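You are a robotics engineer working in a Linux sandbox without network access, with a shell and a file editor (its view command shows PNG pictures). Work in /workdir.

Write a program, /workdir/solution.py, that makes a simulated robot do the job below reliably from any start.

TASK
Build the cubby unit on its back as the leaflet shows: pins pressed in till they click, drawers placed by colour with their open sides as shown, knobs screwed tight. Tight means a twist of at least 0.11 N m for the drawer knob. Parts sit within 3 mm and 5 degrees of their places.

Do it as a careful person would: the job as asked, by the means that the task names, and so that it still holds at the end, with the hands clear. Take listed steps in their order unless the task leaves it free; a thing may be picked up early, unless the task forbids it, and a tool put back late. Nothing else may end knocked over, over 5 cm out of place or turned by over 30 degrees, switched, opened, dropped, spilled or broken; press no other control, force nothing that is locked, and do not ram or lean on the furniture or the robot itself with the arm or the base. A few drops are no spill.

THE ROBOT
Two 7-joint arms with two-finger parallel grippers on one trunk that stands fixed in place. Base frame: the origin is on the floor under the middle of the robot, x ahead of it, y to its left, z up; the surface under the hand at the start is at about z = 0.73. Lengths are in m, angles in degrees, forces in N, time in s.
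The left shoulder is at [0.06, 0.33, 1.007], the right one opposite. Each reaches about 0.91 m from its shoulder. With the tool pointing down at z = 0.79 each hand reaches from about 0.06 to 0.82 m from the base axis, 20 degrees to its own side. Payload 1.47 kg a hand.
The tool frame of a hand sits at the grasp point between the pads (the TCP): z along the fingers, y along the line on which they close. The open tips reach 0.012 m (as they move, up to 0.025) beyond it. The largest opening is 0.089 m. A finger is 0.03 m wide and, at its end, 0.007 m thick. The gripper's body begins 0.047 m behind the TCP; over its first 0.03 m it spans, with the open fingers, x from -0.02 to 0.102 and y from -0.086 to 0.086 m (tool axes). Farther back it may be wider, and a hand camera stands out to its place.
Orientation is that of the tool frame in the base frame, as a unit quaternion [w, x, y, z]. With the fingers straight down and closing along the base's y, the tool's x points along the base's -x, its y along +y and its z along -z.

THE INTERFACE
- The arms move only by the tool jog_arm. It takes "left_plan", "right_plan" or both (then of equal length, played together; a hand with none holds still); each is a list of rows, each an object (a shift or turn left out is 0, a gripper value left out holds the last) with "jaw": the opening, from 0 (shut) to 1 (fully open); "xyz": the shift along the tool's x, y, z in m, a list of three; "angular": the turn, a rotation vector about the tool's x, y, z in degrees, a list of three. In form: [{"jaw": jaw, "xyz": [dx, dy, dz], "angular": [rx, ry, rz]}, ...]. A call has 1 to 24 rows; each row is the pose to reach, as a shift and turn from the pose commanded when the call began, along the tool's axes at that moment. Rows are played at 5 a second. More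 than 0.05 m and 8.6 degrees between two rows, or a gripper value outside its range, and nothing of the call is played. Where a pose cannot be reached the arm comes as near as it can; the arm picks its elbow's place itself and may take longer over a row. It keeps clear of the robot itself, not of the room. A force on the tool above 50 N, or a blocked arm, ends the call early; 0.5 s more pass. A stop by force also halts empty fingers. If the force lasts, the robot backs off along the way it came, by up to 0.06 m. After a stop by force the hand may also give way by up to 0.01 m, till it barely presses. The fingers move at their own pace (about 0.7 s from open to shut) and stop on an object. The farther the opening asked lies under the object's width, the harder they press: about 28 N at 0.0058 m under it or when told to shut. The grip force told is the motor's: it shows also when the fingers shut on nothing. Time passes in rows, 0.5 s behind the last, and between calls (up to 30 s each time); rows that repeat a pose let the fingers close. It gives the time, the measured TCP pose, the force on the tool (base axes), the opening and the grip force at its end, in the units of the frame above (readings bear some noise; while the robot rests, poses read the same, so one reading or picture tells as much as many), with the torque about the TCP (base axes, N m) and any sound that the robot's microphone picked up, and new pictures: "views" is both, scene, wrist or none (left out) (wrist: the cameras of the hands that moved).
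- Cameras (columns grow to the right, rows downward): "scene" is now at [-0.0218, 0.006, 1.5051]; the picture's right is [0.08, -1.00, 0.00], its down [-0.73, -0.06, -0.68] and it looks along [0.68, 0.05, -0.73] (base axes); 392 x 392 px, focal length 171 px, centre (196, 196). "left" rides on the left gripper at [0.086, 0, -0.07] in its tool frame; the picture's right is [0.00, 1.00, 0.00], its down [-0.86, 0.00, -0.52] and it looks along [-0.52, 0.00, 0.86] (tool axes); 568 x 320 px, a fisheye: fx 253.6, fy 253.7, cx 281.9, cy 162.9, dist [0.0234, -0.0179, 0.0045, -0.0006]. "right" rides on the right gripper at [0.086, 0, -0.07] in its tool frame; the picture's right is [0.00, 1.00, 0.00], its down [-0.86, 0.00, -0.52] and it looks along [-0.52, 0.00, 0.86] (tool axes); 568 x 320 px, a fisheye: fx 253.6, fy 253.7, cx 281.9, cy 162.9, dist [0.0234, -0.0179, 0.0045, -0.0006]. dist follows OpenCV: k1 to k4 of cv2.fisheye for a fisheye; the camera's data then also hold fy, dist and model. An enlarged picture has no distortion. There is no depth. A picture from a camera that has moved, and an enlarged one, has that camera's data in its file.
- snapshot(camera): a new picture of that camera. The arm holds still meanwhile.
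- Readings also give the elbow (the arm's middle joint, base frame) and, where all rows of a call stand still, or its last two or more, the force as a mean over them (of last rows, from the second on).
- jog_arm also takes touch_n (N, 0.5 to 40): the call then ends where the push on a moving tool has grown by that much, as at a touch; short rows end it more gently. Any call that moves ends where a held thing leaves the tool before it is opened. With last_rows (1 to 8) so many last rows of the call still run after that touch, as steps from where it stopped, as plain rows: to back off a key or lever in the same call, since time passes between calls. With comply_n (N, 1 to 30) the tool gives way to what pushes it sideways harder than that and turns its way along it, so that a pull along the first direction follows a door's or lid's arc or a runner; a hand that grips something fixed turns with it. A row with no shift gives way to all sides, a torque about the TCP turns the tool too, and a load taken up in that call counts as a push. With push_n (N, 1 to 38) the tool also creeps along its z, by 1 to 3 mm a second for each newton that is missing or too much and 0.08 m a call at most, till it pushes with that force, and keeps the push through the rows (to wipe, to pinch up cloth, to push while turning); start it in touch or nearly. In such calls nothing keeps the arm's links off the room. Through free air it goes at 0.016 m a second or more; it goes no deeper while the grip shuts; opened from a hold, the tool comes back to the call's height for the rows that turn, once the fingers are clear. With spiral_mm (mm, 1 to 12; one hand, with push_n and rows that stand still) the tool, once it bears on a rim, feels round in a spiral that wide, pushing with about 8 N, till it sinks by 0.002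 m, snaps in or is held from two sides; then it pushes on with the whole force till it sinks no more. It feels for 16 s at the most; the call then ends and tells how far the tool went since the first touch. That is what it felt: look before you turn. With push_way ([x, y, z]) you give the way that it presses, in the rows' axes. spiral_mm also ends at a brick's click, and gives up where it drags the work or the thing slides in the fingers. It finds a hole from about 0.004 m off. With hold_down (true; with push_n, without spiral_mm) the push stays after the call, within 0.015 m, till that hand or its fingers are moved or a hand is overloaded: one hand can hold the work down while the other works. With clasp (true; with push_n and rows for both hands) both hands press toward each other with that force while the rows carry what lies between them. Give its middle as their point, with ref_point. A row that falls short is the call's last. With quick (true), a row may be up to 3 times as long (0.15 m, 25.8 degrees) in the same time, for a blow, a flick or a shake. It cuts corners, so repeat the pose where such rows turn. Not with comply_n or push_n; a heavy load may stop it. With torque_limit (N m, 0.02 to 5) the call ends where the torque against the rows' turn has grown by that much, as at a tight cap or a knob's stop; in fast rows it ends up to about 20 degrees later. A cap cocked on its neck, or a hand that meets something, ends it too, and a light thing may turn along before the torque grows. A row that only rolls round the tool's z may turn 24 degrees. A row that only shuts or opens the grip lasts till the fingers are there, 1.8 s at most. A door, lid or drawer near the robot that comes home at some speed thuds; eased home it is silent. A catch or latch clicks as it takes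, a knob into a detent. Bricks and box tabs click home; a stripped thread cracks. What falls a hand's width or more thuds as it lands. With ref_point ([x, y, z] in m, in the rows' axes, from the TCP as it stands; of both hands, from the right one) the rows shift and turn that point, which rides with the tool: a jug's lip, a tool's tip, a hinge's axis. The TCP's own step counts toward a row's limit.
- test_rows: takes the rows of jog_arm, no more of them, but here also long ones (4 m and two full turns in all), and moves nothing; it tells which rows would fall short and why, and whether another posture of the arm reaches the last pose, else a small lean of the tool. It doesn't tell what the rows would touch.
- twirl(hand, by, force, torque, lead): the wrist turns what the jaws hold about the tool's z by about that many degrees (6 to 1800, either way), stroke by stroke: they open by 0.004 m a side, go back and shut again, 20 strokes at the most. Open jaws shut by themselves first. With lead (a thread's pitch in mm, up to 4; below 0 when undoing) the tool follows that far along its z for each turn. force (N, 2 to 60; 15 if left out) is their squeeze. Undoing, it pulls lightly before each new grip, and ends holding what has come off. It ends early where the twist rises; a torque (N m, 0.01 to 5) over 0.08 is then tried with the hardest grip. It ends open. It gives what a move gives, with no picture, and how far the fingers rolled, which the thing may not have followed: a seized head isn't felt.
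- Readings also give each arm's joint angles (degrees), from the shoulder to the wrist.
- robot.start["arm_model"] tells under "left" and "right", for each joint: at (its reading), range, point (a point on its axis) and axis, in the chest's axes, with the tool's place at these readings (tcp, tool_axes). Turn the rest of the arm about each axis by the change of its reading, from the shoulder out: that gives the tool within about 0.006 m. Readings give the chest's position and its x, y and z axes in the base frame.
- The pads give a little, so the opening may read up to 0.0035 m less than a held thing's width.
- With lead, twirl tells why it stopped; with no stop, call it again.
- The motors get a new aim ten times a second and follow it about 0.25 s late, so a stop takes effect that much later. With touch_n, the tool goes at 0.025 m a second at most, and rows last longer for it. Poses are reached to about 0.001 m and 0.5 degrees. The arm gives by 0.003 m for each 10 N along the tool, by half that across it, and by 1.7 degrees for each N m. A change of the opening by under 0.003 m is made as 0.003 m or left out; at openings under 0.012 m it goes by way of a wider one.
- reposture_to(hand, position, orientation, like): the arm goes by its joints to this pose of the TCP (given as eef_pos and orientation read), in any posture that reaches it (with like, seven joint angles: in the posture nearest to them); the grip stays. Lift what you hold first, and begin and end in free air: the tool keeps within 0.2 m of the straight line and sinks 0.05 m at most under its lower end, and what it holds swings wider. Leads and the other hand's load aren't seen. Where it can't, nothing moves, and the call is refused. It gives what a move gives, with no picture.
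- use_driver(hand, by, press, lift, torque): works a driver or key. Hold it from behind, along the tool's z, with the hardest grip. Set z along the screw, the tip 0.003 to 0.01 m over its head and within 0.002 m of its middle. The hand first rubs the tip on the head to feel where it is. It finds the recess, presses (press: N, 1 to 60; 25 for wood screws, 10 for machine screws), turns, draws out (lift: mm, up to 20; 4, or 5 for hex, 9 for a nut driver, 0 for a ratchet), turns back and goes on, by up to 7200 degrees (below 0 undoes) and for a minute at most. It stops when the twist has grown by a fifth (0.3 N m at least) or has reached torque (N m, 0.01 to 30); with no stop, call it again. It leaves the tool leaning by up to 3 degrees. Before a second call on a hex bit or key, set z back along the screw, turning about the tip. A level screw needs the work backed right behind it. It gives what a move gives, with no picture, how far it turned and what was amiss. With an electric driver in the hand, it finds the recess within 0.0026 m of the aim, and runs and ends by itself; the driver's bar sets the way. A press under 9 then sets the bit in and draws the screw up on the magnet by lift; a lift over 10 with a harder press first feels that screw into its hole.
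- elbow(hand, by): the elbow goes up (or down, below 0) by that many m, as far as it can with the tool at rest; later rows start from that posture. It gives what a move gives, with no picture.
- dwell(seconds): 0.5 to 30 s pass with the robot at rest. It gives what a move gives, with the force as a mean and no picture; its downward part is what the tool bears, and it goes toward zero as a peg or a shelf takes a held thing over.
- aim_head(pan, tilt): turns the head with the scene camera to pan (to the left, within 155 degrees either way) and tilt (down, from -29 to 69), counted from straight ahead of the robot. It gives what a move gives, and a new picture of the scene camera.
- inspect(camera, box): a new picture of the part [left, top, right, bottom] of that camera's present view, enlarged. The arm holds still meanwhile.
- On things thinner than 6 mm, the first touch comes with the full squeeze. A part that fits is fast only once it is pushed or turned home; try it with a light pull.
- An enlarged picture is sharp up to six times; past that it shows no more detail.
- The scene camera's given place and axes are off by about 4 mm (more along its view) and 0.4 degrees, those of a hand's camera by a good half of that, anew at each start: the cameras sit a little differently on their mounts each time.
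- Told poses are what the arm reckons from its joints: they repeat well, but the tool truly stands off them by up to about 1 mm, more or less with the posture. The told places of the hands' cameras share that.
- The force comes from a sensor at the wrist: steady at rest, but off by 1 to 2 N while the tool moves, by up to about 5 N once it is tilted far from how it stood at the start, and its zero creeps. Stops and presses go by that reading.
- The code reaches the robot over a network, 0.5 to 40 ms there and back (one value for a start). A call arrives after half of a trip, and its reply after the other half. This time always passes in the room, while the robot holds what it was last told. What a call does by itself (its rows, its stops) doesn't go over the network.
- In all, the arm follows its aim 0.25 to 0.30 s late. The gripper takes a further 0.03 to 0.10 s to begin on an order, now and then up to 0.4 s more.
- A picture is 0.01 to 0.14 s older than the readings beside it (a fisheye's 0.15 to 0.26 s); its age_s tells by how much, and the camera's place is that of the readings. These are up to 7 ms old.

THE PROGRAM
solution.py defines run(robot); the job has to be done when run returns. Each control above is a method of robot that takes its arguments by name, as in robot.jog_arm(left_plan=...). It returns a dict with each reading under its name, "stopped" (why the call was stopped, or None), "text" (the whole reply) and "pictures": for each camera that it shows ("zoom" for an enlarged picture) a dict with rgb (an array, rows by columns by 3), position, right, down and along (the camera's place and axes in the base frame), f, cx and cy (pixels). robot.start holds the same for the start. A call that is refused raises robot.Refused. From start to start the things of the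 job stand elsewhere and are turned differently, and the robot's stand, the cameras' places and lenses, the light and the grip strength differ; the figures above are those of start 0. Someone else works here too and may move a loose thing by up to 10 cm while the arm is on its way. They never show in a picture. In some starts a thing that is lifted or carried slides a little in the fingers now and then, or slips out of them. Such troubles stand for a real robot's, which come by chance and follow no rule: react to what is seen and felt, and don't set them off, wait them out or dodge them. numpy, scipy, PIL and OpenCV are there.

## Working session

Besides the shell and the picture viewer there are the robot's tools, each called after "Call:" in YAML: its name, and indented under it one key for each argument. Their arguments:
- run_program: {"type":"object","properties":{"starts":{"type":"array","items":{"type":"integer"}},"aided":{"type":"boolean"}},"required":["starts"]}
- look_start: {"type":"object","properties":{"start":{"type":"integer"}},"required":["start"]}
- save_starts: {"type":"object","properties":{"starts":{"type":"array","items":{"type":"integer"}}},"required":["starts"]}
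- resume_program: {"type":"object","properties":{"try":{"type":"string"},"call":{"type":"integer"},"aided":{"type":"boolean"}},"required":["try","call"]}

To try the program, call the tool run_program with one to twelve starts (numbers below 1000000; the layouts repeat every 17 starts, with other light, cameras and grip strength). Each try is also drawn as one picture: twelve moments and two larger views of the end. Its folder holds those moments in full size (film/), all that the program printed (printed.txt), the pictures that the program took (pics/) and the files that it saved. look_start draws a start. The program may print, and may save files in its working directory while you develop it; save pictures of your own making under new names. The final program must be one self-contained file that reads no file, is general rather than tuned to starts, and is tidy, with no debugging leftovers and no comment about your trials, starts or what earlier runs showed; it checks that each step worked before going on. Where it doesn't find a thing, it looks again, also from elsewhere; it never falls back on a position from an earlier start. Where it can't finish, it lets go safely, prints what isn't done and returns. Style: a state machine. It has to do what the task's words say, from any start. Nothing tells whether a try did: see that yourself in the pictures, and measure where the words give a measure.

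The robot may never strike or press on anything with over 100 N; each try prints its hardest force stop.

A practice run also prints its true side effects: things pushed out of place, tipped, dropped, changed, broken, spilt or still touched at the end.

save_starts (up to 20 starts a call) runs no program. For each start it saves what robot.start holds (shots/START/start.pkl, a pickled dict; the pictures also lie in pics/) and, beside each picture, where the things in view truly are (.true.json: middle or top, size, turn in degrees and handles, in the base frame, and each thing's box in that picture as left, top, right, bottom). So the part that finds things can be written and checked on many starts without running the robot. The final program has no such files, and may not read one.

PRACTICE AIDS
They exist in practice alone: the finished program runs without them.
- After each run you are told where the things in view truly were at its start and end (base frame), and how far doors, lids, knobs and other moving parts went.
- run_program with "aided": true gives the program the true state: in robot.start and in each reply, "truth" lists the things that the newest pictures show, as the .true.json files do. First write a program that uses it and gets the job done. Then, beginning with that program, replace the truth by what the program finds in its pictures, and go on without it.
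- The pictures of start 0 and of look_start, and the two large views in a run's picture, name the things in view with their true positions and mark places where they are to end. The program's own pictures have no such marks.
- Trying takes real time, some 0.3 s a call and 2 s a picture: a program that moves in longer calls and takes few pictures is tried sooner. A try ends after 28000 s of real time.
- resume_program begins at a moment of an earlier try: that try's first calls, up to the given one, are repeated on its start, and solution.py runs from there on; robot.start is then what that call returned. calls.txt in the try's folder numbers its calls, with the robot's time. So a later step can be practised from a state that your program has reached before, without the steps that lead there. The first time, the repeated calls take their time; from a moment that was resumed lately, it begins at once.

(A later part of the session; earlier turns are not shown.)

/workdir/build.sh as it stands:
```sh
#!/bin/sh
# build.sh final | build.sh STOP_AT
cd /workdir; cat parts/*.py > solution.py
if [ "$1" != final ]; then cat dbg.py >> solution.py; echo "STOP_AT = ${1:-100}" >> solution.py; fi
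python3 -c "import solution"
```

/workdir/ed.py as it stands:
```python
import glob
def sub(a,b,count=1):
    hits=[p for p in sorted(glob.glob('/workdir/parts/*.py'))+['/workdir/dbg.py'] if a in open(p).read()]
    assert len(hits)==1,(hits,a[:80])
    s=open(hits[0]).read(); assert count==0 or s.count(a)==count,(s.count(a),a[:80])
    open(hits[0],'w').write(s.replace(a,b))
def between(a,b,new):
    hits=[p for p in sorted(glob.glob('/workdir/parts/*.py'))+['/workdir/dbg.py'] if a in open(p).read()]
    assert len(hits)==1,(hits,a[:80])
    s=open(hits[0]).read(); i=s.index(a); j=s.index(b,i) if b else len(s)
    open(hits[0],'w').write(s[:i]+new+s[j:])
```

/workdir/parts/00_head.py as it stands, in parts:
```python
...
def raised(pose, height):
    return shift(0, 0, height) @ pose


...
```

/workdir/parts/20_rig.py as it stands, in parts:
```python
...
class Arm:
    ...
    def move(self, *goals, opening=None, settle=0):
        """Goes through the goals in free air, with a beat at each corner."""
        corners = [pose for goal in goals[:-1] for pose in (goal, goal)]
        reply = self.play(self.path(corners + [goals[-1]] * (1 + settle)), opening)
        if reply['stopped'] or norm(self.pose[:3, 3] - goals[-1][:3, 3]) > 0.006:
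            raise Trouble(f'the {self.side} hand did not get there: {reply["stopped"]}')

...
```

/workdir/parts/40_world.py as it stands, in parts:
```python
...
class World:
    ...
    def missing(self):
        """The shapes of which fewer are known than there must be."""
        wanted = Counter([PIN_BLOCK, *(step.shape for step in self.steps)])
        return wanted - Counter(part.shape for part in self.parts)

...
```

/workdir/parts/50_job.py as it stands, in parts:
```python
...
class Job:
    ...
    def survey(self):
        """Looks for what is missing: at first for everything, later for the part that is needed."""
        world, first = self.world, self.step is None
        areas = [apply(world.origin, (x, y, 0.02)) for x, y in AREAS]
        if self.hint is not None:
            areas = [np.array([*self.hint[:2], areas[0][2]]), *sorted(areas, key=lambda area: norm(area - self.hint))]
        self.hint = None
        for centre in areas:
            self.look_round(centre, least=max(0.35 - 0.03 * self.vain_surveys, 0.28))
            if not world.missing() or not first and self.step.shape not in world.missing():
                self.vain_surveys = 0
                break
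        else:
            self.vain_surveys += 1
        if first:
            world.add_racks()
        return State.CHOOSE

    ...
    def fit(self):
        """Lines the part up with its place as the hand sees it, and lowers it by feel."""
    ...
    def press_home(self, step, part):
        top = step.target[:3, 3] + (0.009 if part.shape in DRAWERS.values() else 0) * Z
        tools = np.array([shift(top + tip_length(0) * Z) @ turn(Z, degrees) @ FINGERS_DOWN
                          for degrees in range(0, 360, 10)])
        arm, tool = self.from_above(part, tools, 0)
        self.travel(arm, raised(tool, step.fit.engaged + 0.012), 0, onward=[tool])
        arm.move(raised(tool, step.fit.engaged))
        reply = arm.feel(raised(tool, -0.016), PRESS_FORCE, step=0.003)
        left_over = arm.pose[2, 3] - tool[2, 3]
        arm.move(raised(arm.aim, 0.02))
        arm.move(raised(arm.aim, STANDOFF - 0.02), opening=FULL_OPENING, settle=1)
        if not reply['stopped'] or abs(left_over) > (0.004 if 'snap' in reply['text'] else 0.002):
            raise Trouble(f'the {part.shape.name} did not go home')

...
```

```bash
cd /workdir && python3 - <<'EOF'
from ed import *
sub("world, first = self.world, self.step is None","world, first = self.world, not self.world.parts")
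sub("if not world.missing() or not first and self.step.shape not in world.missing():","if not world.missing() or self.step and self.step.shape not in world.missing():")
sub("arm.move(raised(tool, step.fit.engaged))\n        reply","reply")
EOF
./build.sh 12
```

```text
(no output)
```

Call:
run_program:
  starts: [1,4,5,7,9,10]
  aided: true

```text
start 1: the program ran to its end; ended at 230 s after 189 calls; force stops 0; side effects: none; picture: runs/015_start1/film.png
truly, at the start (base frame, m): side panel middle [0.39, 0.22, 0.781], turned 0.0 degrees; side panel middle [0.45, 0.22, 0.781], turned 0.0 degrees; shelf board middle [0.51, 0.25, 0.777], turned -90.0 degrees; shelf board middle [0.57, 0.25, 0.777], turned -90.0 degrees; shelf board middle [0.63, 0.25, 0.777], turned -90.0 degrees; divider middle [0.38, 0.045, 0.781], turned 0.0 degrees; divider middle [0.38, -0.05, 0.781], turned 0.0 degrees; divider middle [0.38, -0.145, 0.781], turned 0.0 degrees; small red drawer middle [0.657, -0.341, 0.786], turned -72.0 degrees; small yellow drawer middle [0.53, -0.355, 0.786], turned -95.0 degrees; small blue drawer middle [0.62, -0.265, 0.786], turned -100.0 degrees; small green drawer middle [0.536, -0.246, 0.786], turned -109.0 degrees; drawer knob middle [0.414, -0.243, 0.753], turned -16.0 degrees; locking pin middle [0.36, -0.233, 0.763], turned 78.0 degrees; drawer knob middle [0.409, -0.307, 0.753], turned -5.0 degrees; locking pin middle [0.314, -0.279, 0.766], turned 24.0 degrees
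truly, at the end (base frame, m): side panel middle [0.54, 0.05, 0.785], turned 90.0 degrees; side panel middle [0.54, -0.149, 0.785], turned 90.0 degrees; shelf board middle [0.51, 0.25, 0.777], turned -90.0 degrees; shelf board middle [0.57, 0.25, 0.777], turned -90.0 degrees; shelf board middle [0.631, 0.251, 0.777], turned -90.0 degrees; divider middle [0.38, 0.045, 0.781], turned 0.0 degrees; divider middle [0.38, -0.05, 0.781], turned 0.0 degrees; divider middle [0.38, -0.145, 0.781], turned 0.0 degrees; small red drawer middle [0.657, -0.341, 0.786], turned -72.0 degrees; small yellow drawer middle [0.53, -0.355, 0.786], turned -95.0 degrees; small blue drawer middle [0.62, -0.265, 0.786], turned -100.0 degrees; small green drawer middle [0.536, -0.246, 0.786], turned -109.0 degrees; drawer knob middle [0.414, -0.243, 0.753], turned -16.0 degrees; locking pin middle [0.36, -0.233, 0.763], turned 77.0 degrees; drawer knob middle [0.409, -0.307, 0.753], turned -5.0 degrees; locking pin middle [0.314, -0.279, 0.766], turned 24.0 degrees
done 2 troubles 4

start 4: the program ran to its end; ended at 601 s after 431 calls; force stops 0; side effects: none; picture: runs/015_start4/film.png
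truly, at the start (base frame, m): side panel middle [0.39, 0.27, 0.781], turned 0.0 degrees; side panel middle [0.45, 0.27, 0.781], turned 0.0 degrees; shelf board middle [0.51, 0.3, 0.777], turned -90.0 degrees; shelf board middle [0.57, 0.3, 0.777], turned -90.0 degrees; shelf board middle [0.63, 0.3, 0.777], turned -90.0 degrees; divider middle [0.38, 0.095, 0.781], turned 0.0 degrees; divider middle [0.38, 0.0, 0.781], turned 0.0 degrees; divider middle [0.38, -0.095, 0.781], turned 0.0 degrees; small red drawer middle [0.612, -0.342, 0.786], turned -13.0 degrees; small yellow drawer middle [0.53, -0.305, 0.786], turned -95.0 degrees; small blue drawer middle [0.601, -0.199, 0.786], turned 20.0 degrees; small green drawer middle [0.506, -0.2, 0.786], turned 110.0 degrees; drawer knob middle [0.417, -0.203, 0.753], turned 107.0 degrees; locking pin middle [0.305, -0.226, 0.754], turned -83.0 degrees; drawer knob middle [0.445, -0.251, 0.753], turned -90.0 degrees; locking pin middle [0.339, -0.248, 0.766], turned 178.0 degrees
truly, at the end (base frame, m): side panel middle [0.541, -0.099, 0.785], turned 91.0 degrees; side panel middle [0.539, 0.1, 0.785], turned 91.0 degrees; shelf board middle [0.476, 0.0, 0.789], turned 91.0 degrees; shelf board middle [0.604, 0.001, 0.789], turned -89.0 degrees; shelf board middle [0.54, 0.0, 0.789], turned 91.0 degrees; divider middle [0.572, -0.033, 0.785], turned 91.0 degrees; divider middle [0.38, 0.0, 0.781], turned 0.0 degrees; divider middle [0.58, 0.03, 0.843], turned -91.0 degrees; small red drawer middle [0.612, -0.342, 0.786], turned -13.0 degrees; small yellow drawer middle [0.53, -0.305, 0.786], turned -95.0 degrees; small blue drawer middle [0.601, -0.199, 0.786], turned 20.0 degrees; small green drawer middle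 [0.506, -0.2, 0.786], turned 110.0 degrees; drawer knob middle [0.417, -0.203, 0.753], turned 107.0 degrees; locking pin middle [0.605, -0.099, 0.812], turned -22.0 degrees; drawer knob middle [0.445, -0.251, 0.753], turned -90.0 degrees; locking pin middle [0.475, 0.1, 0.812], turned -123.0 degrees
done 10 troubles 4

start 5: the program ran to its end; ended at 392 s after 277 calls; force stops 0; side effects: none; picture: runs/015_start5/film.png
truly, at the start (base frame, m): side panel middle [0.34, 0.32, 0.781], turned 0.0 degrees; side panel middle [0.4, 0.32, 0.781], turned 0.0 degrees; shelf board middle [0.46, 0.35, 0.777], turned -90.0 degrees; shelf board middle [0.52, 0.35, 0.777], turned -90.0 degrees; shelf board middle [0.58, 0.35, 0.777], turned -90.0 degrees; divider middle [0.33, 0.145, 0.781], turned 0.0 degrees; divider middle [0.33, 0.05, 0.781], turned 0.0 degrees; divider middle [0.33, -0.045, 0.781], turned 0.0 degrees; small red drawer middle [0.565, -0.276, 0.786], turned 99.0 degrees; small yellow drawer middle [0.482, -0.265, 0.786], turned -107.0 degrees; small blue drawer middle [0.595, -0.156, 0.786], turned -72.0 degrees; small green drawer middle [0.484, -0.136, 0.786], turned 147.0 degrees; drawer knob middle [0.42, -0.14, 0.753], turned -114.0 degrees; locking pin middle [0.291, -0.162, 0.766], turned 17.0 degrees; drawer knob middle [0.382, -0.196, 0.753], turned 50.0 degrees; locking pin middle [0.33, -0.193, 0.77], turned -90.0 degrees
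truly, at the end (base frame, m): side panel middle [0.49, -0.05, 0.785], turned 89.0 degrees; side panel middle [0.491, 0.15, 0.785], turned 89.0 degrees; shelf board middle [0.491, 0.05, 0.789], turned 89.0 degrees; shelf board middle [0.421, 0.052, 0.811], turned 86.0 degrees; shelf board middle [0.554, 0.049, 0.789], turned -91.0 degrees; divider middle [0.33, 0.145, 0.781], turned 0.0 degrees; divider middle [0.33, 0.05, 0.781], turned 0.0 degrees; divider middle [0.33, -0.045, 0.781], turned 0.0 degrees; small red drawer middle [0.565, -0.276, 0.786], turned 99.0 degrees; small yellow drawer middle [0.482, -0.265, 0.786], turned -107.0 degrees; small blue drawer middle [0.595, -0.156, 0.786], turned -72.0 degrees; small green drawer middle [0.484, -0.136, 0.786], turned 147.0 degrees; drawer knob middle [0.42, -0.14, 0.753], turned -114.0 degrees; locking pin middle [0.291, -0.162, 0.766], turned 17.0 degrees; drawer knob middle [0.382, -0.196, 0.753], turned 50.0 degrees; locking pin middle [0.33, -0.193, 0.77], turned -90.0 degrees
done 4 troubles 4

start 7: the program ran to its end; ended at 495 s after 363 calls; force stops 0; side effects: none; picture: runs/015_start7/film.png
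truly, at the start (base frame, m): side panel middle [0.29, 0.27, 0.781], turned 0.0 degrees; side panel middle [0.35, 0.27, 0.781], turned 0.0 degrees; shelf board middle [0.41, 0.3, 0.777], turned -90.0 degrees; shelf board middle [0.47, 0.3, 0.777], turned -90.0 degrees; shelf board middle [0.53, 0.3, 0.777], turned -90.0 degrees; divider middle [0.28, 0.095, 0.781], turned 0.0 degrees; divider middle [0.28, 0.0, 0.781], turned 0.0 degrees; divider middle [0.28, -0.095, 0.781], turned 0.0 degrees; small red drawer middle [0.556, -0.326, 0.786], turned 20.0 degrees; small yellow drawer middle [0.43, -0.305, 0.786], turned -95.0 degrees; small blue drawer middle [0.537, -0.198, 0.786], turned 82.0 degrees; small green drawer middle [0.43, -0.215, 0.786], turned -82.0 degrees; drawer knob middle [0.374, -0.153, 0.753], turned -12.0 degrees; locking pin middle [0.28, -0.161, 0.766], turned 176.0 degrees; drawer knob middle [0.366, -0.236, 0.753], turned 56.0 degrees; locking pin middle [0.209, -0.236, 0.745], turned -80.0 degrees
truly, at the end (base frame, m): side panel middle [0.44, -0.099, 0.785], turned 90.0 degrees; side panel middle [0.441, 0.101, 0.785], turned 90.0 degrees; shelf board middle [0.376, 0.001, 0.789], turned -90.0 degrees; shelf board middle [0.441, 0.001, 0.789], turned -90.0 degrees; shelf board middle [0.504, 0.001, 0.789], turned 90.0 degrees; divider middle [0.28, 0.095, 0.781], turned 0.0 degrees; divider middle [0.28, 0.0, 0.781], turned 0.0 degrees; divider middle [0.28, -0.095, 0.781], turned 0.0 degrees; small red drawer middle [0.556, -0.326, 0.786], turned 20.0 degrees; small yellow drawer middle [0.43, -0.305, 0.786], turned -95.0 degrees; small blue drawer middle [0.537, -0.198, 0.786], turned 82.0 degrees; small green drawer middle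 [0.43, -0.215, 0.786], turned -82.0 degrees; drawer knob middle [0.374, -0.153, 0.753], turned -12.0 degrees; locking pin middle [0.504, -0.099, 0.812], turned 86.0 degrees; drawer knob middle [0.366, -0.236, 0.753], turned 56.0 degrees; locking pin middle [0.209, -0.236, 0.745], turned -79.0 degrees
done 8 troubles 4

start 9: the program ran to its end; ended at 620 s after 429 calls; force stops 0; side effects: none; picture: runs/015_start9/film.png
truly, at the start (base frame, m): side panel middle [0.34, 0.17, 0.781], turned 0.0 degrees; side panel middle [0.4, 0.17, 0.781], turned 0.0 degrees; shelf board middle [0.46, 0.2, 0.777], turned -90.0 degrees; shelf board middle [0.52, 0.2, 0.777], turned -90.0 degrees; shelf board middle [0.58, 0.2, 0.777], turned -90.0 degrees; divider middle [0.33, -0.005, 0.781], turned 0.0 degrees; divider middle [0.33, -0.1, 0.781], turned 0.0 degrees; divider middle [0.33, -0.195, 0.781], turned 0.0 degrees; small red drawer middle [0.584, -0.435, 0.786], turned 149.0 degrees; small yellow drawer middle [0.479, -0.477, 0.786], turned -66.0 degrees; small blue drawer middle [0.57, -0.315, 0.786], turned -100.0 degrees; small green drawer middle [0.48, -0.315, 0.786], turned -82.0 degrees; drawer knob middle [0.395, -0.295, 0.753], turned -90.0 degrees; locking pin middle [0.302, -0.265, 0.766], turned -56.0 degrees; drawer knob middle [0.395, -0.351, 0.753], turned -90.0 degrees; locking pin middle [0.271, -0.353, 0.766], turned 10.0 degrees
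truly, at the end (base frame, m): side panel middle [0.49, 0.0, 0.785], turned 90.0 degrees; side panel middle [0.491, -0.2, 0.785], turned -90.0 degrees; shelf board middle [0.491, -0.099, 0.789], turned 90.0 degrees; shelf board middle [0.555, -0.099, 0.789], turned 90.0 degrees; shelf board middle [0.427, -0.1, 0.789], turned 90.0 degrees; divider middle [0.518, -0.135, 0.839], turned -88.0 degrees; divider middle [0.33, -0.1, 0.781], turned 0.0 degrees; divider middle [0.33, -0.195, 0.781], turned 0.0 degrees; small red drawer middle [0.584, -0.435, 0.786], turned 150.0 degrees; small yellow drawer middle [0.479, -0.477, 0.786], turned -66.0 degrees; small blue drawer middle [0.57, -0.315, 0.786], turned -100.0 degrees; small green drawer middle [0.48, -0.315, 0.786], turned -82.0 degrees; drawer knob middle [0.395, -0.295, 0.753], turned -90.0 degrees; locking pin middle [0.555, -0.199, 0.812], turned -50.0 degrees; drawer knob middle [0.395, -0.351, 0.753], turned -90.0 degrees; locking pin middle [0.426, 0.0, 0.812], turned 130.0 degrees
done 9 troubles 4

start 10: the program ran to its end; ended at 254 s after 204 calls; force stops 0; side effects: none; picture: runs/015_start10/film.png
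truly, at the start (base frame, m): side panel middle [0.44, 0.22, 0.781], turned 0.0 degrees; side panel middle [0.5, 0.22, 0.781], turned 0.0 degrees; shelf board middle [0.56, 0.25, 0.777], turned -90.0 degrees; shelf board middle [0.62, 0.25, 0.777], turned -90.0 degrees; shelf board middle [0.68, 0.25, 0.777], turned -90.0 degrees; divider middle [0.43, 0.045, 0.781], turned 0.0 degrees; divider middle [0.43, -0.05, 0.781], turned 0.0 degrees; divider middle [0.43, -0.145, 0.781], turned 0.0 degrees; small red drawer middle [0.677, -0.384, 0.786], turned 18.0 degrees; small yellow drawer middle [0.562, -0.394, 0.786], turned 83.0 degrees; small blue drawer middle [0.706, -0.232, 0.786], turned 16.0 degrees; small green drawer middle [0.549, -0.257, 0.786], turned 177.0 degrees; drawer knob middle [0.469, -0.163, 0.753], turned -62.0 degrees; locking pin middle [0.399, -0.153, 0.766], turned -155.0 degrees; drawer knob middle [0.47, -0.32, 0.753], turned -93.0 degrees; locking pin middle [0.408, -0.287, 0.766], turned 24.0 degrees
truly, at the end (base frame, m): side panel middle [0.59, 0.049, 0.785], turned 90.0 degrees; side panel middle [0.59, -0.151, 0.785], turned -90.0 degrees; shelf board middle [0.56, 0.25, 0.777], turned -90.0 degrees; shelf board middle [0.654, -0.051, 0.789], turned 90.0 degrees; shelf board middle [0.59, -0.051, 0.789], turned -90.0 degrees; divider middle [0.43, 0.045, 0.781], turned 0.0 degrees; divider middle [0.43, -0.05, 0.781], turned 0.0 degrees; divider middle [0.43, -0.145, 0.781], turned 0.0 degrees; small red drawer middle [0.677, -0.384, 0.786], turned 18.0 degrees; small yellow drawer middle [0.562, -0.394, 0.786], turned 82.0 degrees; small blue drawer middle [0.706, -0.232, 0.786], turned 16.0 degrees; small green drawer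 middle [0.549, -0.257, 0.786], turned 177.0 degrees; drawer knob middle [0.469, -0.163, 0.753], turned -62.0 degrees; locking pin middle [0.399, -0.153, 0.766], turned -155.0 degrees; drawer knob middle [0.47, -0.32, 0.753], turned -93.0 degrees; locking pin middle [0.408, -0.287, 0.766], turned 24.0 degrees
done 3 troubles 4
```

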